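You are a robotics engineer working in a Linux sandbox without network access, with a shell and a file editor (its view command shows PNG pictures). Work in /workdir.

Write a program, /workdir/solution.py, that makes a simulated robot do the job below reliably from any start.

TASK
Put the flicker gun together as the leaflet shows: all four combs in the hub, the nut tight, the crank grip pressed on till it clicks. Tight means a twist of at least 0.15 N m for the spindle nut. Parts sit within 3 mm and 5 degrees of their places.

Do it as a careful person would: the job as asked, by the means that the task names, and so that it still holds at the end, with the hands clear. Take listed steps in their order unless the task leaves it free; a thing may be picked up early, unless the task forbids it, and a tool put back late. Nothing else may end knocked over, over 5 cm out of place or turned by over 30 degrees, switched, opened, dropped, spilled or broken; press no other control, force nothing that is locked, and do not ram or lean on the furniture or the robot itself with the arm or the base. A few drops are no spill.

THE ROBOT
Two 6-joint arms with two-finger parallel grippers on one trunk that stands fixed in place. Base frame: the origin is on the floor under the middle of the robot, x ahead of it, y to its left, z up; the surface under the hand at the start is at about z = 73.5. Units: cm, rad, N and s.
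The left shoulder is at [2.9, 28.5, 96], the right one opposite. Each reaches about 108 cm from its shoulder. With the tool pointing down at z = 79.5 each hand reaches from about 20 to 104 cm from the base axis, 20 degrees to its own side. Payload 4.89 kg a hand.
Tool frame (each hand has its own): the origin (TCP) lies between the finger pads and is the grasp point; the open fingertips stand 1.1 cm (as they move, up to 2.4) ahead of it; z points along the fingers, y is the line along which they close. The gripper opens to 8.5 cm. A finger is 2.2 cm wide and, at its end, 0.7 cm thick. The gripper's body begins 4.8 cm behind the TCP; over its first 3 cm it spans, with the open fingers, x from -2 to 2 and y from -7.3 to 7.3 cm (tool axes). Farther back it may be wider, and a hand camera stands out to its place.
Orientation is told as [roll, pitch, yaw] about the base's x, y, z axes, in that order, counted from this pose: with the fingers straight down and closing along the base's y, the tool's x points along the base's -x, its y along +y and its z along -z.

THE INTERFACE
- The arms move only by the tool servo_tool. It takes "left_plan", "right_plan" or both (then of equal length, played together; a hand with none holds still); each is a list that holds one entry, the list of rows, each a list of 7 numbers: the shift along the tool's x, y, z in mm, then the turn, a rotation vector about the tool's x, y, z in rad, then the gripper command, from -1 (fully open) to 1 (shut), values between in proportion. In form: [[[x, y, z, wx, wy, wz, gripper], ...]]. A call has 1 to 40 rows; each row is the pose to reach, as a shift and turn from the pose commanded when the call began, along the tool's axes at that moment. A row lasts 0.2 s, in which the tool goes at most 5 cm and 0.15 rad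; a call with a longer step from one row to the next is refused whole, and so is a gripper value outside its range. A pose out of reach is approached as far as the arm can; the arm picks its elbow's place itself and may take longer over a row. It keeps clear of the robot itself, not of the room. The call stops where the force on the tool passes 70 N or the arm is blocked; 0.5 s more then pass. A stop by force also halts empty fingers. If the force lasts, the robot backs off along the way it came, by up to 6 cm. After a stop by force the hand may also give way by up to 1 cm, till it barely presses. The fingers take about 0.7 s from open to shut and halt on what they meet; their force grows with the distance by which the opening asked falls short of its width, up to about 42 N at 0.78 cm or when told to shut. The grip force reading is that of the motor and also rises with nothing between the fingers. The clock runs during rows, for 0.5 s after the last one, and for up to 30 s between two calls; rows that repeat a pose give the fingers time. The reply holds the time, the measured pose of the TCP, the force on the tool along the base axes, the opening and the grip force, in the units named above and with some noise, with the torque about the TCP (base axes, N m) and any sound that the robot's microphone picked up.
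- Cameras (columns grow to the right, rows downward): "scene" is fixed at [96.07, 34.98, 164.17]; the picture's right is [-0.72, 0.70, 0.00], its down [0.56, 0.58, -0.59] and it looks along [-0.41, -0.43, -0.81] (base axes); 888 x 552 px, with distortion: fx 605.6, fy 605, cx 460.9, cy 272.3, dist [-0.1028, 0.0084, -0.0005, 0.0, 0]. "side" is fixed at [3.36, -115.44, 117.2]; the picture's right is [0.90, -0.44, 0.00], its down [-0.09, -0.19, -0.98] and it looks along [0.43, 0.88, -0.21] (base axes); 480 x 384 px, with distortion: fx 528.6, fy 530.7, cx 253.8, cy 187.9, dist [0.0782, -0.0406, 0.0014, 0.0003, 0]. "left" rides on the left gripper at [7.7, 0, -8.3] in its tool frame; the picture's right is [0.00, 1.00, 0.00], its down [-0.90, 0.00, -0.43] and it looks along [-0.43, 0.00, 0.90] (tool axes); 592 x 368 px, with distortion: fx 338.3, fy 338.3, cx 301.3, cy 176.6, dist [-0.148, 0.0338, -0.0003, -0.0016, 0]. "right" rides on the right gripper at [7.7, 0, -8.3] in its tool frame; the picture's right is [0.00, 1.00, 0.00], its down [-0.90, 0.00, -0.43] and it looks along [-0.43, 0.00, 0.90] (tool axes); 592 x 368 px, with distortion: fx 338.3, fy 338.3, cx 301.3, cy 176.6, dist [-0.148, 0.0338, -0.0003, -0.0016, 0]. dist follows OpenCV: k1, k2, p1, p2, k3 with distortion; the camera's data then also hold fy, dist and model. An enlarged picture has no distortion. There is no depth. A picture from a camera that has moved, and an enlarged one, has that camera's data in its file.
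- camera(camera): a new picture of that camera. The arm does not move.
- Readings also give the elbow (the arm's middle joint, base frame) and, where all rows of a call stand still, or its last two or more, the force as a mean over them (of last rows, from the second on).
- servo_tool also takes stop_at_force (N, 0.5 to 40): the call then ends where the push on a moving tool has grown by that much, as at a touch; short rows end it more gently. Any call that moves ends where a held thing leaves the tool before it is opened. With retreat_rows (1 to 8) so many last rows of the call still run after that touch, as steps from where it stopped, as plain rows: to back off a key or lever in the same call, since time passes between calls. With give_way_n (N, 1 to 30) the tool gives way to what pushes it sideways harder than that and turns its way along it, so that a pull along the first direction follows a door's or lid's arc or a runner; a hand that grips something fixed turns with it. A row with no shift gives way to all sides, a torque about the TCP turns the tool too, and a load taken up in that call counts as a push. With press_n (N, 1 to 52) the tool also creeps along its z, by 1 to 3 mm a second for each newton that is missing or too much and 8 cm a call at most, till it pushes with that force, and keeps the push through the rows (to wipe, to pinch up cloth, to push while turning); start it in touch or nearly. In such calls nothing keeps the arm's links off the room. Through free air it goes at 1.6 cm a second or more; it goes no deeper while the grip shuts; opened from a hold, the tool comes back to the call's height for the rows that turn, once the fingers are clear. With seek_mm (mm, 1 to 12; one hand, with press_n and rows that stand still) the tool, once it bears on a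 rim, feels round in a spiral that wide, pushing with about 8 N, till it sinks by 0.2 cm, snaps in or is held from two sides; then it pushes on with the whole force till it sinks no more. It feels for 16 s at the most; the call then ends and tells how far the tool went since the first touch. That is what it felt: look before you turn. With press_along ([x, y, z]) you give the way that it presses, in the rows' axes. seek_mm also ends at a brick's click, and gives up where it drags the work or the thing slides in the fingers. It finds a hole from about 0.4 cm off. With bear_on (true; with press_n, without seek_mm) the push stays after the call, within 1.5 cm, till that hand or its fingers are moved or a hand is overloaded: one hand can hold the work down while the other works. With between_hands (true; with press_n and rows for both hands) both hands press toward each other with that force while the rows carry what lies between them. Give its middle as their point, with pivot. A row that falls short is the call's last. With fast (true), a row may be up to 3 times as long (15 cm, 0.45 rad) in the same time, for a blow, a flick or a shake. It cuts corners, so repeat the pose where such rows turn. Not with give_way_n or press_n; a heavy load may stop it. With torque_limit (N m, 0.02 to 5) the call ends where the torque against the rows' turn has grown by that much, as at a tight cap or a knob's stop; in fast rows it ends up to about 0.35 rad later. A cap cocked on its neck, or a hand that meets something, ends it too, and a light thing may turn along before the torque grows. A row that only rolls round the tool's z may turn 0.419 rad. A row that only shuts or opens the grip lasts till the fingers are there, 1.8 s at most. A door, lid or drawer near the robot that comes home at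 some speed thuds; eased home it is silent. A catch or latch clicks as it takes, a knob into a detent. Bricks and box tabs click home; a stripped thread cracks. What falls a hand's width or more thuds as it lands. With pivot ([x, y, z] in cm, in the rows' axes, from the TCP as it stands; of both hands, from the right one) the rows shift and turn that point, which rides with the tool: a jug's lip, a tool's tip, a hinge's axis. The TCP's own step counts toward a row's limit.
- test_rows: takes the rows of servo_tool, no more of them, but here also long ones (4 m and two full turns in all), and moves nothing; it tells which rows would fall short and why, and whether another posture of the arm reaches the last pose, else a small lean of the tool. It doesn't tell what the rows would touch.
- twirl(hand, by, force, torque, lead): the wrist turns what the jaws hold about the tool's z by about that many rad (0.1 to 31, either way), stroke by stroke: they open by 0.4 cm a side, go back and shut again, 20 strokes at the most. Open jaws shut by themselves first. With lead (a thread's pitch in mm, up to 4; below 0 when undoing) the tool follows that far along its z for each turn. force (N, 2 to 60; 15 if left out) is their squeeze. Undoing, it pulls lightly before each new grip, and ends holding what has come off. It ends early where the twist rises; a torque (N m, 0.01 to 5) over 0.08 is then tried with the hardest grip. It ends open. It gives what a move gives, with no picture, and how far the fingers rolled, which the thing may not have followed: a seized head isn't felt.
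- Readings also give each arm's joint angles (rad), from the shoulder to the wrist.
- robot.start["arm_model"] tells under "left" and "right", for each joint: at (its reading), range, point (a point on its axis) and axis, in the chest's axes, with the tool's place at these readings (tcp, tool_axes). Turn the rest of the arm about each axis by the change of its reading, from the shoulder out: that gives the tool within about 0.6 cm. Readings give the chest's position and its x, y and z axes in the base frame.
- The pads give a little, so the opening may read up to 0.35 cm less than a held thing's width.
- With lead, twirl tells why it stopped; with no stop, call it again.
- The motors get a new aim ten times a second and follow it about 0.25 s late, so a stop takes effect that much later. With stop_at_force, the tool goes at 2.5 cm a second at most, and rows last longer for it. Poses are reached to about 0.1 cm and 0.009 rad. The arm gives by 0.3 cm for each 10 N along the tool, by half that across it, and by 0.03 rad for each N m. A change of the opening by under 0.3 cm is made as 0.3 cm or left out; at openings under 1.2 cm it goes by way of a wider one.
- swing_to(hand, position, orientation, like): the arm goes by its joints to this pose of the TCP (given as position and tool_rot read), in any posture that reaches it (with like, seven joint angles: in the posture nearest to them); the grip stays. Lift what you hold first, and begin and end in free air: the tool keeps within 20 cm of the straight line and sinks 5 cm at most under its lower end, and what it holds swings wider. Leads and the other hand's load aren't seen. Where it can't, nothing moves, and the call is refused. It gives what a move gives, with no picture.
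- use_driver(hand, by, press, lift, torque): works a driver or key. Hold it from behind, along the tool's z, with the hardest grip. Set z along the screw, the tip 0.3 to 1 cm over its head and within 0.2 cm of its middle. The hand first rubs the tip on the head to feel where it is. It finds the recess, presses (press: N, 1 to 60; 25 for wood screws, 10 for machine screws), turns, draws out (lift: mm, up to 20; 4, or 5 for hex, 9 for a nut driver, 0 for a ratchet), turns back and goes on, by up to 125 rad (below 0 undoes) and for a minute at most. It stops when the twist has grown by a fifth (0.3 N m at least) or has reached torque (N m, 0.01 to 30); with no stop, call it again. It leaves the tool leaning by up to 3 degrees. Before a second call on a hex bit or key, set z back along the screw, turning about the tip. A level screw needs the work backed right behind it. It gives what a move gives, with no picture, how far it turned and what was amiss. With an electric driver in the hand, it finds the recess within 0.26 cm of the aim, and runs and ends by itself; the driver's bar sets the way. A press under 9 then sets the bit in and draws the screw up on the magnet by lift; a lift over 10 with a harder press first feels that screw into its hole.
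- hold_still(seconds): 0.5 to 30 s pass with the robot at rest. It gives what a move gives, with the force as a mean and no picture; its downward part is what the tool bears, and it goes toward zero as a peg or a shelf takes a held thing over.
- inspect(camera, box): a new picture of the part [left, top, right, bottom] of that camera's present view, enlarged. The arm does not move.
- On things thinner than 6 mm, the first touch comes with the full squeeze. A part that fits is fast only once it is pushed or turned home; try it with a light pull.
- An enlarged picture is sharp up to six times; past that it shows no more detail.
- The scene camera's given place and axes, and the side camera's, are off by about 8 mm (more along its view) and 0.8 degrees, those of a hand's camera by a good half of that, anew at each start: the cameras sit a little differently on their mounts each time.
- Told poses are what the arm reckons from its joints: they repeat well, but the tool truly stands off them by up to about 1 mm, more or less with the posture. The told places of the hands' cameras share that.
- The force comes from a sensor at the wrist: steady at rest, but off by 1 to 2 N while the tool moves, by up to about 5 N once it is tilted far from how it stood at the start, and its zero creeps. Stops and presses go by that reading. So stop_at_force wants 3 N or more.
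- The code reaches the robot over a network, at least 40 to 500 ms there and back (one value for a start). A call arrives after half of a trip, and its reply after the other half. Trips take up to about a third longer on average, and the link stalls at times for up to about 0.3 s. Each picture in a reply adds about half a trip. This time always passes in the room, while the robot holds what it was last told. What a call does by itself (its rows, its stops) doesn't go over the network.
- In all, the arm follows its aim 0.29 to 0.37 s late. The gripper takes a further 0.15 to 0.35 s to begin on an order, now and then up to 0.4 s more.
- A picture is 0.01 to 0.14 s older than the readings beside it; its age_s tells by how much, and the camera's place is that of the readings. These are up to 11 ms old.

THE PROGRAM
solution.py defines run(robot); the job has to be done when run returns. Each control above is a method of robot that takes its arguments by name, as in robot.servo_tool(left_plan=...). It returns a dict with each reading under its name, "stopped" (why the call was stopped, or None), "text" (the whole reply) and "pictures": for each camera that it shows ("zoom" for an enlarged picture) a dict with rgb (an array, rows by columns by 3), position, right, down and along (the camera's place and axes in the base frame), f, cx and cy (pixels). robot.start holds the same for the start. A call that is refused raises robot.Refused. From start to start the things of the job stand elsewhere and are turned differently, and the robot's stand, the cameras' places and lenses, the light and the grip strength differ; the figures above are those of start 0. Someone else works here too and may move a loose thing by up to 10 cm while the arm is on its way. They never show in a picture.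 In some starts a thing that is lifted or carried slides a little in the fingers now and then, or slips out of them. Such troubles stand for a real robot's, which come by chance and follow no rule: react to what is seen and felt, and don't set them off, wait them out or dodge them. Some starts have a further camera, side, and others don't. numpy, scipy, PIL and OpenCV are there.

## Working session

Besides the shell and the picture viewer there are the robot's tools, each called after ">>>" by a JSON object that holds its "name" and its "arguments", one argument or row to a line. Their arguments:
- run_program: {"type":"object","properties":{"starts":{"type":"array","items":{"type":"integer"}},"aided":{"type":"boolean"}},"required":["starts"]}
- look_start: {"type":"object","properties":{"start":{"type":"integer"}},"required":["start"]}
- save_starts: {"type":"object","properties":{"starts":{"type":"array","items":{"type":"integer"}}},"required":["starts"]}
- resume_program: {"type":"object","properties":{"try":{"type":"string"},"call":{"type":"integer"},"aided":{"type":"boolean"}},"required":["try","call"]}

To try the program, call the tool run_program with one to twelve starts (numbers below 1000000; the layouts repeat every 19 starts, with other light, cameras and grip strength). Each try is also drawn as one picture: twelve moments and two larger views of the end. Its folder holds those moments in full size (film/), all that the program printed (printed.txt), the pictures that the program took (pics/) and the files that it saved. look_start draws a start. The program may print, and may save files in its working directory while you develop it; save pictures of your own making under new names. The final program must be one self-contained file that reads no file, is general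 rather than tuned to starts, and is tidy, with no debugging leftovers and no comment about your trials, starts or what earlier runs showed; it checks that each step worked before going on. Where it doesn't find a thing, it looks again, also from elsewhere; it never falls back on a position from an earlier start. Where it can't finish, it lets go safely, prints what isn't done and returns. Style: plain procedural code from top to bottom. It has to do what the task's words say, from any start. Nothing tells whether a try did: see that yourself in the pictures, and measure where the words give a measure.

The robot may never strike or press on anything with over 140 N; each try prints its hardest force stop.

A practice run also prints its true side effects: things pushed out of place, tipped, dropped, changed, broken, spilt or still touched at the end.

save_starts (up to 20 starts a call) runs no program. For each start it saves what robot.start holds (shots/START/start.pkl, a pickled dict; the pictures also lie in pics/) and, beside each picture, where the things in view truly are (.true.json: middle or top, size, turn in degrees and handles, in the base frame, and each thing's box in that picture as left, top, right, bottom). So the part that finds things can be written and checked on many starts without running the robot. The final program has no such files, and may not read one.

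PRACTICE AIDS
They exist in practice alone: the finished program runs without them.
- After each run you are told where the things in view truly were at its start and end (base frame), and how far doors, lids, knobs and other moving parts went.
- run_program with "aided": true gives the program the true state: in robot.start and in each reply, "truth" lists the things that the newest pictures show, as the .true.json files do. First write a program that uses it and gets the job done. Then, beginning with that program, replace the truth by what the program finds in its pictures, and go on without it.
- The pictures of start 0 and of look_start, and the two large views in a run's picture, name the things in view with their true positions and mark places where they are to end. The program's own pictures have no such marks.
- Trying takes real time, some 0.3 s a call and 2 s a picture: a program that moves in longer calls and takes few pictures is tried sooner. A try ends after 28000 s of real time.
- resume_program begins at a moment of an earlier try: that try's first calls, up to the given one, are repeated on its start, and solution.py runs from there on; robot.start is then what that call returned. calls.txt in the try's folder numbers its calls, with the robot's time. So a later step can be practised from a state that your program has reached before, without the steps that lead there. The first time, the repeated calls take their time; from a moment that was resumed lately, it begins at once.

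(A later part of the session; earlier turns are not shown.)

```bash
cd /workdir; cat dev/p6_job.py; cat dev/dbg.py; cat dev/mk.sh; cat tmp/brief.py
```

```text
# ---------------------------------------------------------------- taking and fitting parts

# A part that stops within this height of its seat has passed everything that it could catch on.
HOME = {"hub": 3.0, "comb": 3.0, "roller": 3.0, "cover": 0.55, "crank": 1.0, "nut": 0.9, "grip": 0.7}
ATTEMPTS = 7


def check_width(hand):
    held, width = state[hand]["held"], reading(hand, "width")
    if abs(width - held["width"]) > min(0.4, 0.6 * held["width"]):
        raise Trouble(f"the fingers read {width} cm, so they don't hold the {held['name']} properly")


def take(thing, choice):
    """Look at the thing with the chosen hand and shut the fingers on it."""
    name, hand, grasp, model = thing["name"], choice["hand"], choice["grasp"], MODELS[thing["name"]]
    width, opening = WIDTHS[choice["kind"]]
    views = close_views(hand, thing, 1.5)
    pose, quality = match(model, [choice["pose"]], views, (0.6, 0.6, 0.3), FREE * [0.3, 0.3, 0.3, 1, 1, 1])
    if quality < SURE[name] - 0.1:
        raise Trouble(f"the {name} is no longer where it was seen")
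    set_opening(hand, opening)
    travel(hand, shift(0, 0, 5) @ pose @ grasp)
    view = behind(look(hand, points_of(name, pose), 0.8), other_things(thing))
    if match(model, [pose], [view], (0, 0, 0), TIGHT)[1] < 0.35:
        raise Trouble(f"the {name} is no longer where it was seen")
    pose = refine(model, pose, views + [view], FREE, (6, 4, 3))
    goal = pose @ grasp
    if not move(hand, shift(0, 0, 2.4) @ goal, 1.0, stop_at_force=8):
        settle(hand, shift(0, 0, 2.4) @ goal, within=0.06)
    depth = tool_pose(hand)[2, 3] - goal[2, 3]
    touched = lower(hand, depth + 0.3 * (choice["kind"] == "spine"), (depth,), 5)
    if touched and tool_pose(hand)[2, 3] - goal[2, 3] > 0.35:
        pads = gripper_corners(opening)
        state["felt"].append(apply(tool_pose(hand), np.vstack([pads[0][1::2], pads[3][1::2]])))
        rise(hand, 4)
        raise Trouble(f"a finger met something beside the {name}")
    if touched and choice["kind"] != "spine":
        rise(hand, 0.1)
    set_opening(hand, 0)
    in_hand = inv(tool_pose(hand)) @ pose
    off_middle = apply(in_hand @ grasp, [0, 0, 1.5])[1]
    state[hand]["held"] = {"name": name, "width": width, "pose": shift(0, -off_middle, 0) @ in_hand}
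    forget(thing)
    check_width(hand)


def held_pose(hand):
    return tool_pose(hand) @ state[hand]["held"]["pose"]


def lift(hand):
    state[hand]["held"]["from"] = held_pose(hand)
    if rise(hand, 2.5, 0.4, stop_at_force=15):
        del state[hand]["held"]["from"]
        raise Trouble(f"the {state[hand]['held']['name']} doesn't come free")
    check_width(hand)


def release(hand):
    set_opening(hand, max(reading(hand, "width"), state[hand]["held"]["width"]) + 1.1)
    state[hand]["held"] = None
    rise(hand, 4)


def seen_in_hand(held, views):
    """The held part's pose in the tool frame, allowing that it has slid or turned between the pads; and its support."""
    model, axis = MODELS[held["name"]], held["pose"][:3, 2]
    across = unit(np.cross([0, 1, 0], axis))
    pinch = frame([0, 0, fingertip(held["width"]) - 1], np.c_[across, np.cross(axis, across), axis])
    views = [{**view, "camera": inv(view["tool"] @ pinch) @ view["camera"],
              "blockers": moved_hulls(view["blockers"], inv(view["tool"] @ pinch))} for view in views]
    spin, steps = (0.1, range(-6, 7)) if held["name"] in ("hub", "cover", "crank") else (0.002, [0])
    guesses = [shift(0, y, 0) @ inv(pinch) @ held["pose"] @ turn(0, 0, 0.04 * k) for y in (-0.1, 0, 0.1) for k in steps]
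    leeway = np.array([0.002, 0.002, spin, 0.005, 0.03, 0.005])
    pose = best_support(model, [refine(model, guess, views, leeway, (5, 3)) for guess in guesses], views)[0]
    model, found = SPINE_ENDS if held["name"] == "comb" else model, []
    for slide in np.arange(-0.2, 2.5, 0.2):
        leeway = np.array([0.005, 0.05, spin, 0.007 + 0.03 * abs(slide), 0.02, 0.2])
        for angle in np.linspace(-0.21, 0.21, 15):
            slid = refine(model, shift(0, 0, -slide) @ turn(0, angle, 0) @ pose, views, leeway, (5, 3), np.zeros(3))
            found.append((mean_support(model, slid, views) - 0.03 * abs(slide) - 4 * angle ** 2, slid, leeway))
    _, pose, leeway = max(found, key=lambda entry: entry[0])
    pose = refine(model, pose, views, leeway, (3, 3), np.zeros(3))
    return pinch @ pose, mean_support(model, pose, views)


def carry(hand, goal):
    """Bring the held part over the goal and see, against two backgrounds, how it sits in the hand; gives the support."""
    held, views = state[hand]["held"], []
    height = ceiling() - points_of(held["name"], goal)[:, 2].min()
    shown = box(-0.4, 0.4, -0.4, 0.4, -0.8, 8.4) if held["name"] == "comb" else MODELS[held["name"]]["edges"][::5, :3]
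    for offset in ((-1.5, 1.5 * SIDE[hand], height), (0, 0, height)):
        travel(hand, shift(*offset) @ goal @ inv(held["pose"]))
        check_width(hand)
        views.append(look(hand, apply(held_pose(hand), shown), 0.8))
    pose, quality = seen_in_hand(held, views)
    if quality > 0.25:
        held["pose"] = pose
    return quality


def check_seat(hand, seat):
    """Look at the seat past the held part, and correct the drum's pose by what shows there."""
    model, name = gun_model(), state[hand]["held"]["name"]
    view = look(hand, apply(state["drum"] @ seat, [0, 0, ENTRIES[name][-1]]), 4.0)
    view = behind(view, [{"name": name, "pose": view["tool"] @ state[hand]["held"]["pose"]}])
    if visible_edges(model, state["drum"], view)[3].sum() > 200:
        leeway = np.array([1e-5, 1e-5, 0.002, 0.1, 0.1, 0.003])
        drum, quality = match(model, [state["drum"]], [view], (0.3, 0.3, 0), leeway)
        if quality < 0.3:
            raise Trouble("the gun is no longer where it was seen")
        state["drum"] = drum


def sink(hand, goal, entries, home):
    """Lower the held part until it is home or sinks no more, and give its height over the goal."""
    while True:
        before = held_pose(hand)[2, 3] - goal[2, 3]
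        if not lower(hand, before + 0.8, [before - entry for entry in (*entries, 0)], 6):
            raise Trouble(f"the {state[hand]['held']['name']} meets nothing where it should come to rest")
        height = held_pose(hand)[2, 3] - goal[2, 3]
        if height < min(home, 1.0) or before - height < 0.12:
            return height


def insert(hand, goal, entries, home, tries):
    """Slide the held part down to the goal; where it catches, lift it and try a little aside. Says if it got there."""
    in_hand, height = state[hand]["held"]["pose"], entries[0] + 0.6
    rings = [(0, 0)] + [(0.085 * ring, k * PI / (3 * ring)) for ring in (1, 2) for k in range(6 * ring)]
    if move(hand, shift(0, 0, height) @ goal @ inv(in_hand), 0.5, stop_at_force=8):
        return False
    for count, (radius, angle) in enumerate(rings[:tries]):
        aim = shift(radius * np.cos(angle), radius * np.sin(angle), height) @ goal @ turn(0, 0, 0.03 * (0, 1, -1)[count % 3])
        settle(hand, aim @ inv(in_hand), in_hand[:3, 3])
        height = sink(hand, goal, entries, home)
        if height < home:
            return True
        height += 0.3
        rise(hand, 0.3)
    return False


def set_down(hand, goal):
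    """Stand or lay the held part at this pose, and let go once it is borne."""
    carry(hand, goal)
    if not insert(hand, goal, (1.8, 0.3) if state[hand]["held"]["width"] < 0.5 else (0.3,), 0.8, 7):
        lower(hand, 20, (0.3,), 4)
    release(hand)


def put_on(hand, seat):
    """Carry the held part over its seat, given in the drum's frame, and slide it on."""
    name = state[hand]["held"]["name"]
    for tries in (7, 7, 19):
        if carry(hand, state["drum"] @ seat) < 0.25:
            raise Trouble(f"the {name} isn't seen where the fingers should hold it")
        check_seat(hand, seat)
        if insert(hand, state["drum"] @ seat, ENTRIES[name], HOME[name], tries):
            return
        if rise(hand, max(ceiling() - held_pose(hand)[2, 3], 0), 0.5, stop_at_force=12):
            del state[hand]["held"]["from"]
            break
    raise Trouble(f"the {name} catches on its way to its seat")


def screw_on(hand):
    state[hand]["grip"] = None
    for _ in range(5):
        if "torque" in str(call("twirl", hand=hand, by=12, force=20, lead=1.0, torque=0.25)["stopped"]):
            state["tight"] = True
            return
    raise Trouble("the nut doesn't come tight")


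def press_on(hand):
    for force in (15, 30, 42, 52):
        if not state["clicked"]:
            follow(hand, [tool_pose(hand)] * 8, press_n=force, press_along=(-tool_pose(hand)[2, :3]).tolist())
    if not state["clicked"]:
        raise Trouble("the grip doesn't click on")


def choose(thing):
    """How to take the part and where to: to a seat if a grasp allows that, otherwise to a better resting place."""
    name = thing["name"]
    seats = [state["drum"] @ seat for seat in ([thing["seat"]] if "seat" in thing else seats_for(name))]
    choice = plan_either_end(thing, seats, ENTRIES[name][0] + 0.5, name == "nut")
    if choice:
        return {**choice, "seat": inv(state["drum"]) @ choice["goal"]}
    place = free_place()
    for rest in [] if "seat" in thing else RESTS[name]:
        choice = plan_either_end(thing, [resting(name, rest, place, k * PI / 12) for k in range(24)], 5)
        if choice:
            return choice
    raise Trouble(f"no grasp on the {name} is within reach")


def place_part(thing):
    """Take the part to its seat, by way of a resting place if need be, and make it fast."""
    name = thing["name"]
    for _ in range(3):
        choice = choose(thing)
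        hand = choice["hand"]
        if state["looked_with"] != hand:
            inspect_gun(hand)
        take(thing, choice)
        if "seat" in choice:
            break
        lift(hand)
        set_down(hand, choice["goal"])
        thing = {"name": name, "pose": choice["goal"]}
        state["loose"].append(thing)
    else:
        raise Trouble(f"no grasp on the {name} lets it be put on")
    if "seat" not in thing or sink(hand, state["drum"] @ choice["seat"], ENTRIES[name], HOME[name]) > HOME[name]:
        state.update(clicked=False, tight=False)
        lift(hand)
        put_on(hand, choice["seat"])
        del state[hand]["held"]["from"]
    if name == "nut":
        screw_on(hand)
    if name == "grip":
        press_on(hand)
    release(hand)
    state["loose"].append({"name": name, "pose": choice["goal"], "seat": choice["seat"]})


def next_part(name):
    things = [thing for thing in state["loose"] if thing["name"] == name]
    return max(things, key=lambda thing: ("seat" in thing, thing["pose"][0, 3]), default=None)


def is_done(thing):
    """Whether the part is seen to be down on its seat, and was made fast if it has to be."""
    if thing is None or "seat" not in thing:
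        return False
    off = inv(state["drum"] @ thing["seat"]) @ thing["pose"]
    fast = {"nut": state["tight"], "grip": state["clicked"]}.get(thing["name"], True)
    return fast and abs(off[2, 3]) < 0.25 and tilt_of(off) < 0.12


def note_fitted(thing, views):
    """Count the part to the gun, and note how each part that shows has settled within its play."""
    forget(thing)
    state["fitted"].append({"name": thing["name"], "pose": thing["seat"]})
    for index, part in enumerate(state["fitted"]):
        others = gun_parts()
        del others[index + 1]
        pose, quality = measure_part(part["name"], part["pose"], views, others)
        if quality > SURE[part["name"]]:
            part["pose"] = shift(pose[0, 3], pose[1, 3], part["pose"][2, 3]) @ turn(0, 0, heading(pose))


def install(name):
    """Put the next part of this name on the gun, and see that it is on."""
    thing = next_part(name)
    if thing is None:
        raise Trouble(f"the {name} isn't seen")
    if not is_done(thing):
        place_part(thing)
    views, thing = inspect_gun(state["looked_with"]), next_part(name)
    forget(thing)
    find_on_gun(name, [thing["seat"]], views)
    if not is_done(next_part(name)):
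        raise Trouble(f"the {name} isn't seen to be down on its seat")
    note_fitted(next_part(name), views)


def let_go(hand):
    """Empty the hand: what it has lifted goes back to where it came from, or else down on what is beneath it."""
    held = state[hand]["held"]
    if not held:
        return
    if state[hand]["grip"] == 1 and reading(hand, "width") > 0.08:
        if "from" in held:
            set_down(hand, held.pop("from"))
            return
        lower(hand, reading(hand, "position")[2] - TABLE, (0,), 4)
    release(hand)


def assemble(name):
    """Install the part; after any trouble, empty the hands, look at everything afresh and try again."""
    state["felt"] = []
    for attempt in range(ATTEMPTS):
        try:
            if attempt or not state["fitted"]:
                for hand in SIDE:
                    let_go(hand)
                survey(name)
            install(name)
            return True
        except Trouble as trouble:
            print(f"While fitting the {name}: {trouble}.")
    return False


def withdraw(hand):
    for _ in range(3):
        try:
            let_go(hand)
            park(hand)
            return
        except Trouble as trouble:
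            print(f"While clearing the {hand} hand: {trouble}.")


def begin(robot):
    state.clear()
    state.update(robot=robot, reply=robot.start, loose=[], fitted=[], felt=[], surveys=0, clicked=False, tight=False)
    for hand in SIDE:
        state[hand] = {"grip": -1.0, "held": None, "mount": CAMERA, "lens": robot.camera(camera=hand)["pictures"][hand],
                       "shoulder": np.array([6.0, 42.0 * SIDE[hand], 96.0])}


def run(robot):
    begin(robot)
    for name in STEPS:
        if not assemble(name):
            break
    for hand in SIDE:
        withdraw(hand)
    left_over = STEPS[len(state["fitted"]):]
    print("Not fitted: " + ", ".join(left_over) + "." if left_over else "The flicker gun is put together.")


import pickle, time, json, sys, traceback
DBG = {'n': 0, 't0': time.time(), 'tag': 'x', 'calls': 0}
NAMES = {'slotted hub':'hub','spring comb':'comb','flick roller':'roller','side cover':'cover','crank':'crank','spindle nut':'nut','crank grip':'grip','gun drum':'drum','flicker gun work board':'board'}
def fmt(T):
    return '[%.2f %.2f %.2f] lean %.1f %.1f head %.1f' % (*T[:3, 3], *np.degrees(lean_of(T[:3, 2]))[:2], np.degrees(heading(T)))
def log(*a):
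    with open('log.txt', 'a') as f: print('[%.0f|%.0f|c%d]' % (state['reply']['t'], time.time()-DBG['t0'], DBG['calls']), *a, file=f)
def true_things(reply=None):
    t = (reply or state['reply']).get('truth') or []
    return t['things'] if isinstance(t, dict) else t
def tr(name, near=None):
    ts = [(t['centre'], t['yaw'], t['tilt']) for t in true_things() if NAMES.get(t['name']) == name]
    return ts if near is None else sorted(ts, key=lambda t: norm(np.array(t[0]) - near))[:1]
def wrapped(f):
    name = f.__name__[2:]; inner = globals()[name]
    globals()[name] = lambda *a, **k: f(inner, *a, **k)
class Spy:
    def __init__(self, robot): self.robot = robot; self.Refused = robot.Refused; self.start = robot.start
    def __getattr__(self, control):
        def f(**k):
            DBG['calls'] += 1; r = getattr(self.robot, control)(**k)
            extra = [l for l in r['text'].split('\n') if not l.startswith(('left', 'right', 'chest', 't:'))]
            if control not in ('inspect', 'camera') and extra and not (len(extra) == 1 and 'changed by as much' in extra[0]): log('   >', control, [l[:200] for l in extra], k.get('press_n', ''))
            return r
        return f
_init = Trouble.__init__
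def _trouble(self, text): _init(self, text); log('TROUBLE', text, '<', '<'.join(f.name for f in traceback.extract_stack()[-2:-12:-1] if not f.name.startswith(('w_', '<'))))
Trouble.__init__ = _trouble
def callers(): return [f.name for f in traceback.extract_stack()[::-1] if not f.name.startswith(('w_', '<', 'callers'))]
@wrapped
def w_look(inner, hand, *a, **k):
    v = inner(hand, *a, **k); DBG['n'] += 1
    caller = [c for c in callers() if c not in ('views_of', 'views_of_gun', 'close_views')][0]
    v['id'] = 'v%03d_%s_%s' % (DBG['n'], DBG['tag'], caller)
    keep = {k: x for k, x in v.items() if k not in ('gx', 'gy', 'maps')}
    keep.update(truth=true_things(), mount=state[hand]['mount'], held=state[hand]['held'], drum=state.get('drum'), board=state.get('board'), fitted=state['fitted'], loose=state['loose'], width=float(reading(hand, 'width')))
    pickle.dump(keep, open(v['id'] + '.pkl', 'wb'))
    return v
def draw(model, pose, views, suffix=''):
    for v in views:
        im = np.ascontiguousarray(v['rgb'][:, :, ::-1])
        for x, y in visible_edges(model, pose, v)[1]: cv2.circle(im, (int(x*16), int(y*16)), 11, (0, 255, 0), -1, cv2.LINE_AA, 4)
        cv2.imwrite(v['id'] + suffix + '.jpg', im)
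@wrapped
def w_match(inner, model, guesses, views, *a, **k):
    pose, q = inner(model, guesses, views, *a, **k); cs = callers(); caller = cs[cs[0] == 'match_gun']
    if views and caller in ('check_seat', 'take', 'inspect_gun', 'find_gun', 'survey'):
        log('  ', caller, next((n for n, m in MODELS.items() if m is model), 'gun'), 'q %.2f' % q, 'change', fmt(inv(guesses[len(guesses)//2 if caller == 'find_gun' else 0]) @ pose), views[-1]['id'][:4])
        draw(model, pose, views)
    return pose, q
@wrapped
def w_search(inner, name, guesses, views, span):
    pose, q = inner(name, guesses, views, span); c = apply(pose, middle(MODELS[name])); draw(MODELS[name], pose, views)
    log('   search', name, 'q %.2f' % q, 'at', apply(guesses[0], middle(MODELS[name])).round(1), 'centre', c.round(2), 'tilt %.0f' % np.degrees(tilt_of(pose)), 'true', tr(name, c), views[-1]['id'][:4] if views else None); return pose, q
@wrapped
def w_choose(inner, thing):
    t = time.process_time(); r = inner(thing)
    def d(T): return 'tilt %.0f str %.1f roll %.2f' % (np.degrees(np.arccos(min(1, -T[2,2]))), wrist(r['hand'], T[:3,3], T[:3,2])[0], wrist_roll(r['hand'], T))
    log('   plan', 'direct' if 'seat' in r else 'RELAY ' + fmt(r['goal']), r['hand'], r['kind'], 'cost %.1f' % r['cost'], 'grasp', fmt(r['grasp'] @ DOWN), '| pick', d(r['pose'] @ r['grasp']), '| put', d(r['goal'] @ r['grasp']), 'cpu %.1f' % (time.process_time()-t)); return r
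@wrapped
def w_lower(inner, hand, depth, slow, force):
    r = inner(hand, depth, slow, force); held = state[hand]['held']
    where = fmt(held_pose(hand) @ inv(DBG['goal']) @ shift(*DBG['goal'][:3, 3]) - shift(*DBG['goal'][:3, 3]) + np.eye(4)) if held and 'goal' in DBG else reading(hand, 'position')
    log('   lower', bool(r), where, 'F', reading(hand, 'ft_force'), 'w', reading(hand, 'width')); return r
@wrapped
def w_sink(inner, hand, goal, *a, **k):
    DBG['goal'] = goal; return inner(hand, goal, *a, **k)
@wrapped
def w_seen_in_hand(inner, held, views):
    t = time.process_time(); pose, q = inner(held, views); model = MODELS[held['name']]; c = apply(views[-1]['tool'] @ pose, middle(model))
    for v in views: draw(model, v['tool'] @ pose, [v])
    log('   hold q %.2f' % q, fmt(inv(held['pose']) @ pose), 'w', reading(views[0]['hand'], 'width'), 'believed', c.round(2), tr(held['name'], c), views[-1]['id'][:4], 'cpu %.0f' % (time.process_time()-t)); return pose, q
@wrapped
def w_measure_part(inner, name, seat, views, others, *a):
    pose, q = inner(name, seat, views, others, *a)
    if a: draw(MODELS[name], state['drum'] @ pose, [behind(v, others) for v in views], '_part')
    if a or q > 0: log('   measured' if a else '     again', name, 'q %.2f' % q, fmt(inv(seat) @ pose), tr(name, apply(state['drum'] @ pose, middle(MODELS[name]))) if a else '')
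    return pose, q
@wrapped
def w_calibrate(inner, hand):
    inner(hand); m = inv(CAMERA) @ state[hand]['mount']; log('calibrated', hand, m[:3,3].round(2), np.degrees(rotvec(m)).round(2), 'drum', fmt(state['drum']), tr('drum'))
@wrapped
def w_survey(inner, name):
    DBG['tag'] = 'survey'; inner(name); DBG['tag'] = name; save_state()
    log('surveyed', 'board', fmt(state['board']), 'missing', [n for n in LOOKS if missing(n)])
@wrapped
def w_assemble(inner, name):
    DBG['tag'] = name; save_state(); log('==', name); return inner(name)
def save_state():
    keep = {k: v for k, v in state.items() if k not in ('robot', 'reply')}
    pickle.dump(keep, open('state_c%d.pkl' % DBG['calls'], 'wb'))
@wrapped
def w_run(inner, robot):
    try: inner(Spy(robot))
    except Exception: log('CRASH', traceback.format_exc()); print(traceback.format_exc()[-500:])
    log('end', len(state['fitted']))
#!/bin/bash
cd /workdir/dev; cat p[0-9]_*.py "$@" > ../solution.py; python3 -c "import ast;ast.parse(open('../solution.py').read())"
import sys,re,glob
for d in sys.argv[1:]:
    L=open(d+'/log.txt').read().splitlines(); out=[]; cur=None
    print('=====',d.split('/')[-1],L[-1])
    for l in L:
        b=l.split('] ',1)[-1].strip()
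        if b.startswith('=='):
            if cur: print(cur)
            cur=b[3:].ljust(6)
        elif b.startswith('plan'): m=re.search(r'plan (\w+).* (left|right) (\w+) cost (\S+).*pick tilt (\d+).*put tilt (\d+)',b); cur+=' %s%s c%s t%s/%s'%('RELAY ' if m[1]!='direct' else '',m[2][0],m[4],m[5],m[6])
        elif b.startswith('take'): cur+=' T'+b.split()[3][1:]
        elif b.startswith('hold'): m=re.search(r'q (\S+) \[(\S+) (\S+) (\S+)\] lean (\S+) (\S+)',b); cur+=' H%s(%s,%s°)'%(m[1][1:],m[4],m[6])
        elif b.startswith('check_seat'): cur+=' S'+b.split()[3][1:]
        elif b.startswith('lower') and 'lean' in b: m=re.search(r'lower (\w+) \[(\S+) (\S+) (\S+)\]',b); cur+=' '+m[4]+('' if m[1]=='True' else '!')
        elif b.startswith('measured'): m=re.search(r'q (\S+) \[(\S+) (\S+) (\S+)\]',b); cur+=' M%s(%s)'%(m[1][1:],m[4])
        elif b.startswith('search'): cur+=' %s%s'%(b.split()[1][:3],b.split()[3][1:])
        elif b.startswith('surveyed'): cur+=' '+b[b.index('missing'):]+'\n      '
        elif b.startswith(('TROUBLE','CRASH')): cur+='\n   '+l[:170]+'\n      '
        elif b.startswith('> twirl'): cur+=' tw'+re.search(r'rolled: (-?\d+)',b)[1]+('*' if 'stopped' in b else '')
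        elif b.startswith('>'): cur+=' '+b[13:90]
    print(cur)
```

```bash
cd /workdir; python3 tmp/brief.py runs/013_start40 runs/013_start42 runs/013_start47 runs/013_start43 runs/013_start48
```

```text
===== 013_start40 [1690|1779|c625] end 9
hub    M.11(12.01) cov.93 hub.89 gri.86 rol.91 com.67 com.56 com.73 com.61 cra.86 nut.87 missing []
       r c0.8 t0/0 T.89 T.89 H.75(-0.05,-0.0°) S.88 -0.03 M.81(0.00)
comb   r c0.9 t2/0 T.71 T.71 H.71(-0.01,0.0°) S.80 -0.18 M.69(0.02)
comb   r c0.9 t2/0 T.66 T.78 H.77(-0.06,-0.4°) S.72 -0.09 M.54(0.00)
comb   r c1.0 t3/0 T.66 T.70 H.67(-0.02,-0.4°) S.70 -0.07 M.58(0.01)
comb   r c1.3 t3/5 T.69 T.70 H.68(0.00,-0.2°) S.73 -0.06 M.71(0.01)
roller r c0.2 t0/0 T.92 T.86 H.57(-0.01,0.2°) S.65 -0.02 M.79(0.00)
cover  l c0.4 t5/0 T.91 T.95 H.88(-0.03,-0.0°) -0.02 M.92(-0.00)
crank  l c0.5 t0/0 T.80 T.91 H.76(-0.03,-0.3°) S.89 1.51 1.49 1.61 1.61 1.52 1.53 1.47 1.47 1.37 -0.05 M.71(0.02)
nut    l c0.2 t1/0 T.86 T.83 H.66(-0.11,0.1°) S.68 0.53 tw12 tw12 tw12 tw3* M.82(-0.02)
grip   r c4.6 t46/52 T.86 T.84
   [1234|1450|c442] TROUBLE a finger met something beside the grip < take<place_part<install<assemble<run
       M.17(-0.00) gri.85 missing []
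      
   [1308|1505|c473] TROUBLE no grasp on the grip is within reach < choose<place_part<install<assemble<run
       M.13(0.00) gri.88 missing []
      
   [1383|1562|c503] TROUBLE no grasp on the grip is within reach < choose<place_part<install<assemble<run
       M.17(0.00) gri.85 missing []
      
   [1453|1612|c533] TROUBLE no grasp on the grip is within reach < choose<place_part<install<assemble<run
       M.12(0.00) gri.85 missing []
      
   [1535|1670|c564] TROUBLE no grasp on the grip is within reach < choose<place_part<install<assemble<run
       M.11(0.00) gri.89 missing []
      
   [1608|1722|c594] TROUBLE no grasp on the grip is within reach < choose<place_part<install<assemble<run
       M.18(-0.00) gri.83 missing []
      
   [1684|1777|c624] TROUBLE no grasp on the grip is within reach < choose<place_part<install<assemble<run
      
===== 013_start42 [2581|2772|c1147] end 10
hub    M.13(-0.00) cov.93 hub.87 gri.92 rol.91 com.70 com.56 com.73 com.69 cra.24 cra.73 nut.81 missing []
       r c1.1 t11/10 T.89 T.90 H.79(-0.06,0.0°) S.88 -0.01 M.73(-0.00)
comb   r c1.3 t7/5 T.70 T.56 ['stopped in row 3 (right hand): the held thing left the tool; the commanded 
   [330|303|c144] TROUBLE the held part slipped from the fingers < call<follow<travel<carry<put_on<place_part<install<assemble
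       M.29(-0.01) M.35(0.01) M.30(8.39) M.22(6.32) cov.91 gri.93 rol.90 com.68 com.69 com.70 com.72 cra.22 cra.73 nut.84 missing []
       r c1.3 t8/5 T.70 T.58 H.77(-0.16,-0.2°) S.75 -0.15 M.67(-0.01)
comb   r c1.5 t7/5 T.75 T.56 H.76(0.01,-0.1°) S.69 -0.00 M.51(-0.00)
comb   r c1.9 t13/15 T.71 T.62 H.81(-0.29,-3.0°) S.57 8.37 8.33 8.36 8.36 8.36 8.36 8.36 8.36 -0.07 M.25(-0.01)
   [777|754|c349] TROUBLE the comb isn't seen to be down on its seat < install<assemble<run<_run_code<_run_module_as_main
       M.19(7.81) M.47(-0.00) cov.90 gri.91 rol.88 com.21 com.72 com.29 com.28 com.25 com.32 com.20 com.22 com.34 cra.23 cra.68 nut.82 missing ['comb']
       r c1.9 t13/15 T.72 T.64 H.76(0.01,-0.3°) S.50 8.40 8.42 8.40 8.39 8.40 8.41 8.42 8.42 8.40 8.40 8.39 8.39 8.41 8.41 H.76(-0.00,-0.0°) S.46 8.74 8.74 8.74 8.74 8.74 8.74 8.74 8.74 8.73 8.73 8.72 8.73 8.73 8.75 H.78(-0.38,-3.1°) S.47 8.36 8.35 8.36 8.36 8.35 8.37 8.34 8.34 8.37 8.35 8.35 8.34 8.36 8.35 8.34 8.34 8.37 8.36 8.35 8.35 8.34 8.35 8.35 8.34 8.34 8.36 8.35 8.33 8.35 8.35 8.34 8.34 8.34 8.34 8.34 8.32 8.32
   [1490|1568|c738] TROUBLE the comb catches on its way to its seat < put_on<place_part<install<assemble<run
       H.65(-0.28,-2.0°) 1.90 1.90 1.83 1.83 1.83 1.85 1.87 1.87 -0.10 M.16(0.30) M.54(0.00) cov.92 gri.88 rol.88 com.25 com.73 cra.25 cra.25 cra.75 nut.83 missing []
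       M.53(0.00)
comb   r c2.6 t18/21 T.74 T.66 H.75(-0.39,-3.8°) S.60 -0.11 M.57(-0.01)
roller r c0.3 t5/5 T.90 T.92 H.68(-0.09,0.2°) S.67 -0.02 M.81(0.00)
cover  l c0.2 t0/0 T.94 T.96 H.87(-0.05,0.1°) 0.22 M.88(-0.00)
crank  l c0.5 t13/0 T.77 T.68 H.49(-0.12,-0.5°) S.78 1.28 -0.14 M.55(0.02)
nut    l c0.2 t1/0 T.85 T.77 H.30(0.05,-0.4°) S.60 1.17 1.17 1.18 1.18 1.17 1.17 1.19 1.19 0.70 tw12 tw12 tw12 tw3* M.82(-0.03)
grip   r c3.5 t41/41 T.83 T.95 ['heard: thud', 'stopped in row 14 (right hand): the held thing left the tool
   [2404|2595|c1074] TROUBLE the held part slipped from the fingers < call<follow<travel<carry<put_on<place_part<install<assemble
       M.21(-0.01) gri.87 missing []
       r c3.2 t39/41 T.91 T.95 H.67(-0.03,-0.6°) S.81 0.16 ['heard: snap'] 42 M.82(0.00)
===== 013_start47 [3371|3035|c1326] end 10
hub    M.10(0.00) cov.91 hub.87 gri.93 rol.94 com.71 com.65 com.76 com.66 cra.72 nut.84 missing []
       r c3.9 t54/36 T.88 T.81 H.85(-0.37,-1.3°) S.69 -0.02 M.77(-0.02)
comb   r c0.9 t2/0 T.75 T.75 ['heard: thud', 'stopped in row 11 (right hand): the held thing left the tool
   [332|312|c146] TROUBLE the held part slipped from the fingers < call<follow<travel<carry<put_on<place_part<install<assemble
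       M.24(-0.01) M.22(-0.01) M.25(-0.00) M.18(-0.01) cov.91 gri.92 rol.93 com.72 com.72 com.32 com.74 com.81 cra.72 nut.82 missing []
       r c0.9 t2/0 T.72 T.77 H.74(-0.26,0.3°) S.80 -0.23 M.63(0.00)
comb   RELAY r c3.8 t33/37 T.66 T.66 H.76(-0.15,-0.1°) -0.04 l c1.0 t3/0 T.64 T.76 ['heard: thud', 'stopped in row 7 (left hand): the held thing left the tool; 
   [720|661|c303] TROUBLE the held part slipped from the fingers < call<follow<travel<carry<put_on<place_part<install<assemble
       M.17(-0.00) M.22(0.00) M.25(-0.01) cov.29 cov.88 gri.94 rol.93 com.75 com.68 com.22 com.26 com.83 cra.71 nut.79 missing []
       r c0.9 t2/0 T.76 T.76 H.72(-0.85,-3.0°) S.73 -0.46 M.60(0.00)
comb   r c1.0 t2/0 T.72 T.82 H.68(-0.22,-0.1°) S.67 -0.26 M.63(0.01)
comb   RELAY l c4.8 t44/45 T.59 T.68 H.79(0.11,0.3°) 0.01 r c1.4 t3/5 T.73 T.65 ['heard: thud, thud', 'stopped in row 7 (right hand): the held thing left the
   [1258|1147|c513] TROUBLE the held part slipped from the fingers < call<follow<travel<carry<put_on<place_part<install<assemble
       M.25(-0.01) cov.25 cov.91 gri.88 rol.94 com.27 com.25 com.23 com.28 com.80 cra.75 nut.82 missing []
       RELAY r c4.8 t44/45 T.74 T.59 H.71(0.14,0.1°) 0.21 ['heard: thud'] l c1.4 t3/5 T.15
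   [1544|1356|c634] TROUBLE the comb is no longer where it was seen < take<place_part<install<assemble<run
       M.22(-0.00) cov.31 cov.94 gri.89 rol.89 com.26 com.30 com.35 com.23 com.86 cra.73 nut.81 missing []
       RELAY l c4.8 t45/45 T.73 T.65 H.88(-0.15,0.0°) 0.00 r c1.3 t3/5 T.14
   [1874|1580|c762] TROUBLE the comb is no longer where it was seen < take<place_part<install<assemble<run
       M.24(-0.00) cov.24 cov.90 gri.91 rol.93 com.24 com.21 com.27 com.27 com.82 cra.73 nut.72 missing []
       RELAY r c4.9 t45/45 T.69 T.75 H.67(0.19,0.3°) 0.18 ['heard: thud'] l c1.5 t3/5 T.16
   [2155|1770|c883] TROUBLE the comb is no longer where it was seen < take<place_part<install<assemble<run
       M.21(-0.00) cov.89 gri.92 rol.94 com.20 com.20 com.28 com.22 com.83 cra.71 nut.84 missing []
       RELAY r c4.8 t44/45 T.68 T.62 H.72(0.11,0.2°) 0.15 l c1.5 t3/5 T.72 T.76 H.71(-0.06,0.0°) S.66 -0.05 M.69(0.01)
roller r c0.1 t0/0 T.88 T.93 H.64(-0.05,0.2°) S.74 -0.08 M.91(-0.01)
cover  l c0.1 t4/0 T.88 T.93 ['heard: thud', 'stopped in row 7 (left hand): the held thing left the tool; 
   [2625|2128|c1074] TROUBLE the held part slipped from the fingers < call<follow<travel<carry<put_on<place_part<install<assemble
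       M.54(-0.10) cov.90 gri.93 cra.77 nut.77 missing []
       l c0.1 t5/0 T.87 T.93 ['stopped in row 6 (left hand): the held thing left the tool; the commanded p
   [2775|2247|c1141] TROUBLE the held part slipped from the fingers < call<follow<travel<carry<put_on<place_part<install<assemble
      
   [2777|2248|c1142] TROUBLE the fingers read 0.0 cm, so they don't hold the cover properly < check_width<carry<set_down<let_go<assemble<run
       M.61(0.02) cov.90 gri.90 cra.72 nut.85 missing []
       l c0.1 t5/0 T.92 T.93 H.77(-0.06,-1.9°) 0.22 M.88(-0.00)
crank  l c0.5 t12/0 T.77 T.62 H.52(0.02,4.7°) S.78 0.04 M.53(0.05)
nut    l c0.2 t2/0 T.87 T.77 H.68(0.04,-0.1°) S.56 0.69 tw12 tw12 tw12 tw3* M.81(-0.02)
grip   r c2.8 t40/41 T.90 T.94 H.80(-0.06,0.1°) S.75 0.11 ['heard: snap'] 30 M.84(-0.02)
===== 013_start43 [1295|1437|c477] end 10
hub    M.11(9.92) cov.93 hub.86 gri.89 rol.91 com.65 com.69 com.78 com.78 cra.33 cra.82 nut.91 missing []
       r c0.8 t0/0 T.90 T.92 H.78(-0.03,0.2°) S.90 0.04 M.84(-0.00)
comb   r c0.6 t8/5 T.73 T.78 H.68(-0.08,-0.4°) S.83 -0.07 M.59(0.01)
comb   r c0.9 t2/0 T.74 T.75 H.80(0.01,-0.5°) S.79 0.03 M.61(0.01)
comb   r c0.9 t2/0 T.72 T.74 H.74(-0.04,-0.7°) S.72 -0.02 M.68(-0.00)
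comb   r c1.4 t3/5 T.79 T.70 H.73(-0.04,-0.1°) S.73 -0.06 M.71(0.01)
roller r c0.2 t0/0 T.86 T.93 H.61(0.00,-0.1°) S.69 -0.05 M.84(-0.00)
cover  l c0.7 t4/0 T.88 T.92 H.86(-0.02,0.1°) 0.01 M.95(0.02)
crank  l c1.1 t1/0 T.85 T.73 ['heard: thud', 'stopped in row 8 (left hand): the held thing left the tool; 
   [779|810|c330] TROUBLE the held part slipped from the fingers < call<follow<travel<carry<put_on<place_part<install<assemble
       M.15(-0.01) gri.87 cra.82 nut.84 missing []
       l c0.4 t1/0 T.81 T.79 H.49(0.06,0.5°) S.75 0.13 M.60(0.05)
nut    l c0.2 t1/0 T.78 T.71 H.65(-0.08,-0.4°) S.61 0.63 tw12 tw12 tw12 tw3* M.83(-0.00)
grip   r c2.3 t38/36 T.80 T.92 H.83(-0.03,0.0°) S.75 0.13 ['heard: snap'] 30 M.81(0.00)
===== 013_start48 [1639|1845|c639] end 10
hub    M.11(9.64) cov.94 hub.91 gri.88 rol.95 com.79 com.74 com.73 com.75 cra.30 cra.30 cra.72 nut.91 missing []
       r c0.8 t0/0 T.93 T.92 H.84(0.02,-0.1°) S.93 -0.02 M.82(-0.02)
comb   r c0.9 t2/0 T.79 T.56 H.65(-0.23,-2.1°) S.81 8.13 8.13 8.12 8.12 8.11 8.11 8.11 8.10 8.13 8.12 8.11 8.11 8.12 8.12 H.63(0.02,-0.1°) S.80 8.14 8.14 8.12 8.12 8.11 8.11 8.13 8.12 8.15 8.15 8.12 8.11 8.10 8.10 H.66(-0.14,3.0°) S.80 -0.41 M.65(-0.00)
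comb   r c0.9 t2/0 T.75 T.68 H.79(-0.31,0.2°) S.81 -0.29 M.68(0.01)
comb   r c1.0 t2/0 T.74 T.63 H.72(-0.28,0.3°) S.76 -0.30 M.66(0.00)
comb   r c1.3 t3/5 T.76 T.71 H.68(-0.71,-4.1°) S.70 -0.30 M.65(0.00)
roller r c0.2 t0/0 T.94 T.96 ['heard: thud', 'stopped in row 8 (right hand): the held thing left the tool;
   [821|912|c378] TROUBLE the held part slipped from the fingers < call<follow<travel<carry<put_on<place_part<install<assemble
       M.15(0.00) cov.95 gri.93 rol.94 cra.32 cra.74 nut.90 missing []
       r c0.2 t0/0 T.90 T.95 H.71(0.01,-0.2°) S.78 0.00 M.89(-0.01)
cover  l c0.3 t0/0 T.93 T.96 H.84(-0.10,-4.2°) -0.02 M.93(-0.00)
crank  l c1.5 t21/0 T.77 T.79 H.58(0.07,0.6°) S.78 1.60 1.61 1.62 1.66 1.57 1.56 0.04 M.68(-0.02)
nut    l c0.2 t1/0 T.89 T.83 H.69(-0.03,0.2°) S.55 0.98 0.99 1.07 1.07 0.58 tw12 tw12 tw12 tw3* M.85(-0.01)
grip   r c3.4 t41/41 T.82 T.96 H.82(-0.09,-0.0°) S.86 0.13 ['heard: snap'] 42 M.84(-0.00)
```

```bash
cd /workdir; cat dev/off.py; cat tmp/ed.py; ls runs/013_start40 | head -30; du -sh runs; df -h . | tail -1
```

```text
import pickle, glob, json, sys, os, time
for _f in sorted(glob.glob('/workdir/dev/p[0-9]_*.py')): exec(open(_f).read())
NAMES = {'slotted hub':'hub','spring comb':'comb','flick roller':'roller','side cover':'cover','crank':'crank','spindle nut':'nut','crank grip':'grip','gun drum':'drum','flicker gun work board':'board'}
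def loadv(f):
    v = pickle.load(open(f,'rb')); v.update(gradients(v['rgb'])); v['file']=f; return v
def drawn(view, *items, s=1):
    im = cv2.resize(np.ascontiguousarray(view['rgb'][:, :, ::-1]), None, fx=s, fy=s, interpolation=cv2.INTER_CUBIC)
    for model, pose in items:
        for u, v in (visible_edges(MODELS[model] if isinstance(model, str) else model, pose, view)[1]+0.5)*s-0.5:
            cv2.circle(im, (int(u*16), int(v*16)), 12, (0, 255, 0), -1, cv2.LINE_AA, 4)
    return im
def label(im, text):
    cv2.putText(im, text, (4,16), 0, 0.55, (0,255,255), 1); return im
def fmt(T): return '[%.2f %.2f %.2f] lean %.1f %.1f head %.1f' % (*T[:3, 3], *np.degrees(lean_of(T[:3, 2]))[:2], np.degrees(heading(T)))
def mosaic(ims, cols, out='/workdir/tmp/m.png', s=1):
    H=max(i.shape[0] for i in ims); W=max(i.shape[1] for i in ims)
    ims=[cv2.copyMakeBorder(i,0,H-i.shape[0],0,W-i.shape[1],0) for i in ims]
    while len(ims)%cols: ims.append(ims[0]*0)
    m=np.vstack([np.hstack(ims[i:i+cols]) for i in range(0,len(ims),cols)])
    cv2.imwrite(out,cv2.resize(m,None,fx=s,fy=s,interpolation=cv2.INTER_AREA) if s!=1 else m)
def shapefit(make, p, groups, reaches=(10,8,6,4,3,3), prior=0.3, posestiff=1.0):
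    "groups: list of [pose, views]"
    from scipy.spatial import cKDTree
    p=np.array(p,float); p0=p.copy()
    for reach in reaches:
        m=make(p); R=[];O=[];W=[]; n=len(p)+6*len(groups); ds=[]
        for k in range(len(p)):
            q=p.copy(); q[k]+=1e-6; e=make(q)['edges']
            if len(e)!=len(m['edges']): q[k]-=2e-6; e=2*m['edges']-make(q)['edges']
            ds.append((e[:,:3]-m['edges'][:,:3])/1e-6)
        for gi,(pose,views) in enumerate(groups):
            for v in views:
                pts,sl,off,w=edge_equations(m,pose,v,reach)
                idx=cKDTree(apply(pose,m['edges'][:,:3])).query(pts)[1]
                rows=np.zeros((len(pts),n)); rows[:,len(p)+6*gi:len(p)+6*gi+6]=np.c_[np.cross(pts-pose[:3,3],sl),sl]
                for k in range(len(p)): rows[:,k]=((ds[k][idx]@pose[:3,:3].T)*sl).sum(1)
                R.append(rows);O.append(off);W.append(w)
        st=np.r_[1/np.broadcast_to(prior,p.shape)**2, posestiff*np.ones(6*len(groups))]
        step=robust_solution(np.vstack(R),np.concatenate(O),np.concatenate(W),reach,st,np.r_[p0-p,np.zeros(6*len(groups))])
        p+=step[:len(p)]
        for gi,g in enumerate(groups): g[0]=nudged(g[0],step[len(p)+6*gi:len(p)+6*gi+6],g[0][:3,3])
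    return p
def edit(f, pairs):
    f='/workdir/dev/'+f; s=open(f).read()
    for a,b in pairs:
        assert s.count(a)==1,(f,a,s.count(a))
        s=s.replace(a,b)
    open(f,'w').write(s)
calls.txt
film
film.png
log.txt
pics
printed.txt
solution.py
state_c100.pkl
state_c129.pkl
state_c162.pkl
state_c190.pkl
state_c2.pkl
state_c222.pkl
state_c256.pkl
state_c289.pkl
state_c325.pkl
state_c384.pkl
state_c424.pkl
state_c473.pkl
state_c503.pkl
state_c533.pkl
state_c564.pkl
state_c594.pkl
state_c624.pkl
v001_survey_scan.jpg
v001_survey_scan.pkl
v002_survey_scan.jpg
v002_survey_scan.pkl
v003_survey_scan.jpg
v003_survey_scan.pkl
3.8G	runs
/dev/vda        252G  5.3G   76G   7% /
```

```bash
cd /workdir; python3 tmp/brief.py runs/013_start38 runs/013_start39 runs/013_start41 runs/013_start44 runs/013_start45 runs/013_start46 runs/013_start49 | cut -c1-260
```

```text
===== 013_start38 [1155|1412|c471] end 10
hub    M.09(11.41) cov.48 cov.94 hub.85 gri.90 rol.92 com.74 com.73 com.67 com.75 cra.77 nut.88 missing []
       r c0.8 t0/0 T.88 T.90 H.84(0.01,-0.0°) S.94 -0.01 M.85(-0.01)
comb   r c0.9 t2/0 T.75 T.72 H.77(-0.01,-0.5°) S.86 0.03 M.66(0.01)
comb   r c0.9 t2/0 T.72 T.78 H.74(-0.12,-0.1°) S.79 -0.10 M.59(0.01)
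comb   r c1.0 t2/0 T.65 T.75 H.68(-0.21,-0.2°) S.73 -0.15 M.54(-0.00)
comb   r c1.3 t3/5 T.71 T.74 H.71(-0.04,-0.3°) S.77 -0.05 M.67(0.01)
roller r c0.1 t0/0 T.94 T.94 H.60(-0.00,0.0°) S.69 -0.00 M.85(-0.00)
cover  l c0.1 t0/0 T.95 T.97 H.85(-0.00,-0.0°) -0.03 M.93(0.00)
crank  l c1.3 t18/0 T.84 T.81 H.66(0.01,-0.2°) S.77 1.55 1.56 1.71 1.59 1.61 1.73 1.73 1.46 0.00 M.63(0.04)
nut    l c0.4 t1/0 T.65 T.83 H.73(-0.03,-0.3°) S.71 0.63 tw12 tw12 tw12 tw3* M.87(-0.01)
grip   r c3.4 t41/41 T.89 T.87 H.87(-0.02,0.0°) S.81 0.10 ['heard: snap'] 30 M.87(0.00)
===== 013_start39 [1237|1432|c439] end 10
hub    M.11(0.00) cov.97 hub.91 gri.89 rol.93 com.69 com.82 com.71 com.78 cra.79 nut.88 missing []
       r c0.8 t0/0 T.82 T.91 H.86(-0.02,0.1°) S.90 0.00 M.79(-0.01)
comb   r c0.9 t2/0 T.77 T.72 H.79(0.01,-0.4°) S.83 -0.01 M.68(0.00)
comb   r c0.9 t2/0 T.77 T.76 H.77(0.03,-0.5°) S.81 -0.04 M.67(0.01)
comb   r c1.0 t2/0 T.77 T.76 H.72(-0.02,-0.3°) S.80 -0.01 M.63(0.01)
comb   r c1.3 t3/5 T.75 T.72 H.74(-0.00,-0.3°) S.81 -0.03 M.55(-0.00)
roller r c0.1 t0/0 T.83 T.97 H.68(-0.03,-0.1°) S.74 -0.02 M.89(-0.00)
cover  l c0.2 t0/0 T.94 T.98 H.84(-0.03,-0.1°) -0.01 M.93(-0.00)
crank  l c1.1 t0/0 T.86 T.84 H.62(0.01,0.2°) S.75 1.59 1.57 1.60 1.57 1.53 1.49 0.03 M.60(0.06)
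nut    l c0.2 t0/0 T.84 T.85 H.70(0.00,0.3°) S.68 0.70 tw12 tw12 tw12 tw3* M.83(-0.01)
grip   r c3.4 t41/41 T.91 T.95 H.79(0.05,-0.9°) S.87 0.09 ['heard: snap'] 30 M.83(-0.00)
===== 013_start41 [1111|1334|c439] end 10
hub    M.11(0.00) cov.53 cov.95 hub.91 gri.89 rol.94 com.77 com.73 com.79 com.74 cra.83 nut.94 missing []
       r c0.8 t0/0 T.91 T.89 H.81(-0.09,-0.0°) S.95 -0.04 M.84(-0.00)
comb   r c0.9 t2/0 T.77 T.75 H.79(-0.01,-0.3°) S.80 -0.04 M.60(0.01)
comb   r c0.9 t2/0 T.79 T.83 H.81(-0.14,-0.3°) S.75 -0.11 M.65(0.00)
comb   r c1.0 t2/0 T.72 T.74 H.75(-0.03,-0.4°) S.74 -0.05 M.65(0.00)
comb   r c1.3 t3/5 T.75 T.79 H.70(-0.06,-0.2°) S.76 -0.07 M.70(0.01)
roller r c0.1 t0/0 T.93 T.95 H.58(0.01,-0.3°) S.77 -0.00 M.89(0.00)
cover  l c0.1 t0/0 T.97 T.96 H.86(0.01,-0.1°) 0.01 M.93(0.00)
crank  l c0.4 t0/0 T.71 T.73 H.65(-0.08,-0.6°) S.83 -0.04 M.64(0.09)
nut    l c0.2 t0/0 T.91 T.81 H.71(-0.10,-0.6°) S.64 0.61 tw12 tw12 tw12 tw3* M.87(0.01)
grip   r c2.7 t36/36 T.92 T.81 H.89(-0.05,0.2°) S.81 0.15 ['heard: snap'] 30 M.85(0.00)
===== 013_start44 [1247|1487|c432] end 10
hub    M.12(11.72) cov.97 hub.86 gri.86 rol.90 com.70 com.73 com.65 com.79 cra.86 nut.89 missing []
       r c0.8 t0/0 T.87 T.88 H.82(-0.08,-0.0°) S.85 11.68 -0.03 M.81(0.00)
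comb   r c0.5 t7/5 T.64 T.75 H.74(-0.34,-0.1°) S.79 -0.17 M.67(0.00)
comb   r c0.9 t2/0 T.61 T.72 H.76(-0.26,-0.3°) S.74 -0.12 M.59(0.02)
comb   r c1.0 t3/0 T.71 T.72 H.67(-0.31,-0.1°) S.69 -0.22 M.59(0.01)
comb   r c1.3 t3/5 T.76 T.75 H.69(-0.16,-0.2°) S.71 -0.12 M.66(-0.01)
roller r c0.2 t0/0 T.66 T.90 H.62(-0.23,0.5°) S.58 -0.10 M.85(-0.00)
cover  l c0.5 t5/0 T.93 T.97 H.80(-0.02,-0.1°) 0.04 M.92(-0.00)
crank  l c1.6 t0/0 T.88 T.74 H.74(0.03,-0.4°) S.72 0.02 M.67(0.04)
nut    l c0.2 t1/0 T.80 T.86 H.69(-0.02,-0.2°) S.67 0.63 tw12 tw12 tw12 tw3* M.85(-0.01)
grip   r c3.4 t42/41 T.76 T.85 H.70(0.02,-0.6°) S.68 0.22 ['heard: snap'] 30 M.81(0.00)
===== 013_start45 [1236|1463|c466] end 10
hub    M.10(0.00) cov.96 hub.87 gri.86 rol.92 com.67 com.62 com.69 com.65 cra.23 cra.44 cra.80 nut.92 missing []
       r c0.8 t0/0 T.88 T.91 H.76(-0.06,0.2°) S.89 -0.04 M.78(-0.00)
comb   r c0.9 t3/0 T.71 T.65 H.66(-1.63,-2.4°) S.78 0.18 M.68(0.01)
comb   r c0.9 t3/0 T.63 T.64 H.71(-0.05,-0.7°) S.75 0.02 M.68(0.01)
comb   r c1.0 t3/0 T.60 T.49 H.72(0.04,-0.6°) S.79 0.03 M.67(0.01)
comb   r c1.3 t2/5 T.65 T.54 H.64(0.05,-0.5°) S.75 0.05 M.68(0.01)
roller r c0.2 t0/0 T.93 T.92 H.61(-0.04,0.1°) S.69 0.04 M.89(-0.00)
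cover  l c0.5 t5/0 T.95 T.96 H.89(-0.04,-0.2°) 2.86 -0.04 M.89(0.00)
crank  l c1.1 t1/0 T.84 T.79 H.56(0.06,0.8°) S.79 1.86 1.86 1.84 1.84 1.75 1.75 0.17 M.69(0.08)
nut    l c0.2 t1/0 T.91 T.86 H.67(-0.14,-0.7°) S.61 0.56 tw12 tw12 tw12 tw3* M.86(-0.02)
grip   r c3.5 t41/41 T.92 T.84 H.85(0.04,0.6°) S.77 0.14 ['heard: snap'] 42 M.82(0.00)
===== 013_start46 [1082|1365|c448] end 10
hub    M.10(10.21) cov.91 hub.86 gri.88 rol.87 com.70 com.67 com.71 com.66 cra.79 nut.80 missing []
       r c0.8 t0/0 T.88 T.91 H.79(-0.05,0.0°) S.90 11.74 -0.01 M.76(-0.00)
comb   r c0.6 t8/5 T.65 T.74 H.65(-0.15,0.2°) S.75 -0.12 M.68(0.01)
comb   r c0.9 t3/0 T.64 T.72 H.78(-0.11,-0.2°) S.72 -0.13 M.59(-0.01)
comb   r c0.9 t3/0 T.65 T.72 H.75(-0.10,-0.0°) S.63 -0.11 M.51(0.00)
comb   r c1.3 t3/5 T.71 T.71 H.72(-0.03,0.3°) S.65 -0.05 M.63(0.01)
roller r c0.2 t0/0 T.89 T.91 H.63(-0.06,-0.0°) S.63 -0.00 M.80(0.00)
cover  l c0.1 t5/0 T.89 T.90 H.77(-0.02,0.3°) 0.23 M.89(-0.00)
crank  l c1.1 t0/0 T.83 T.73 H.49(0.07,0.5°) S.75 1.67 1.70 1.70 1.69 1.68 1.65 1.52 0.12 M.53(0.03)
nut    l c0.2 t2/0 T.81 T.72 H.53(-0.04,0.0°) S.67 0.61 tw12 tw12 tw12 tw3* M.83(-0.02)
grip   r c3.3 t25/57 T.92 T.75 H.71(0.05,0.5°) S.79 0.17 ['heard: snap'] 42 M.78(-0.01)
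===== 013_start49 [1165|1411|c434] end 10
hub    M.10(0.00) cov.94 hub.88 gri.85 rol.92 com.73 com.70 com.73 com.70 cra.77 nut.88 missing []
       r c0.8 t0/0 T.90 T.89 H.83(-0.05,-0.2°) S.89 -0.03 M.82(-0.01)
comb   r c0.6 t8/5 T.74 T.72 H.66(0.05,-0.4°) S.82 0.04 M.63(0.03)
comb   r c0.9 t3/0 T.74 T.75 H.80(-0.09,-0.5°) S.73 -0.06 M.58(-0.00)
comb   r c0.9 t3/0 T.69 T.75 H.72(0.02,-0.5°) S.74 -0.01 M.65(0.00)
comb   r c1.3 t3/5 T.74 T.69 H.69(0.04,-0.6°) S.78 0.02 M.69(0.02)
roller r c0.2 t0/0 T.91 T.94 H.53(-0.07,-0.0°) S.75 -0.02 M.87(0.00)
cover  l c0.2 t0/0 T.93 T.94 H.85(-0.03,-0.1°) 0.01 M.94(0.00)
crank  l c0.3 t1/0 T.72 T.69 H.56(-0.10,-0.4°) S.79 1.40 -0.07 M.62(0.05)
nut    l c0.4 t1/0 T.69 T.74 H.61(-0.08,0.6°) S.64 0.57 tw12 tw12 tw12 tw3* M.87(-0.02)
grip   r c3.3 t40/41 T.87 T.87 H.79(-0.03,-0.4°) S.84 0.12 ['heard: snap'] 42 M.81(0.00)
```

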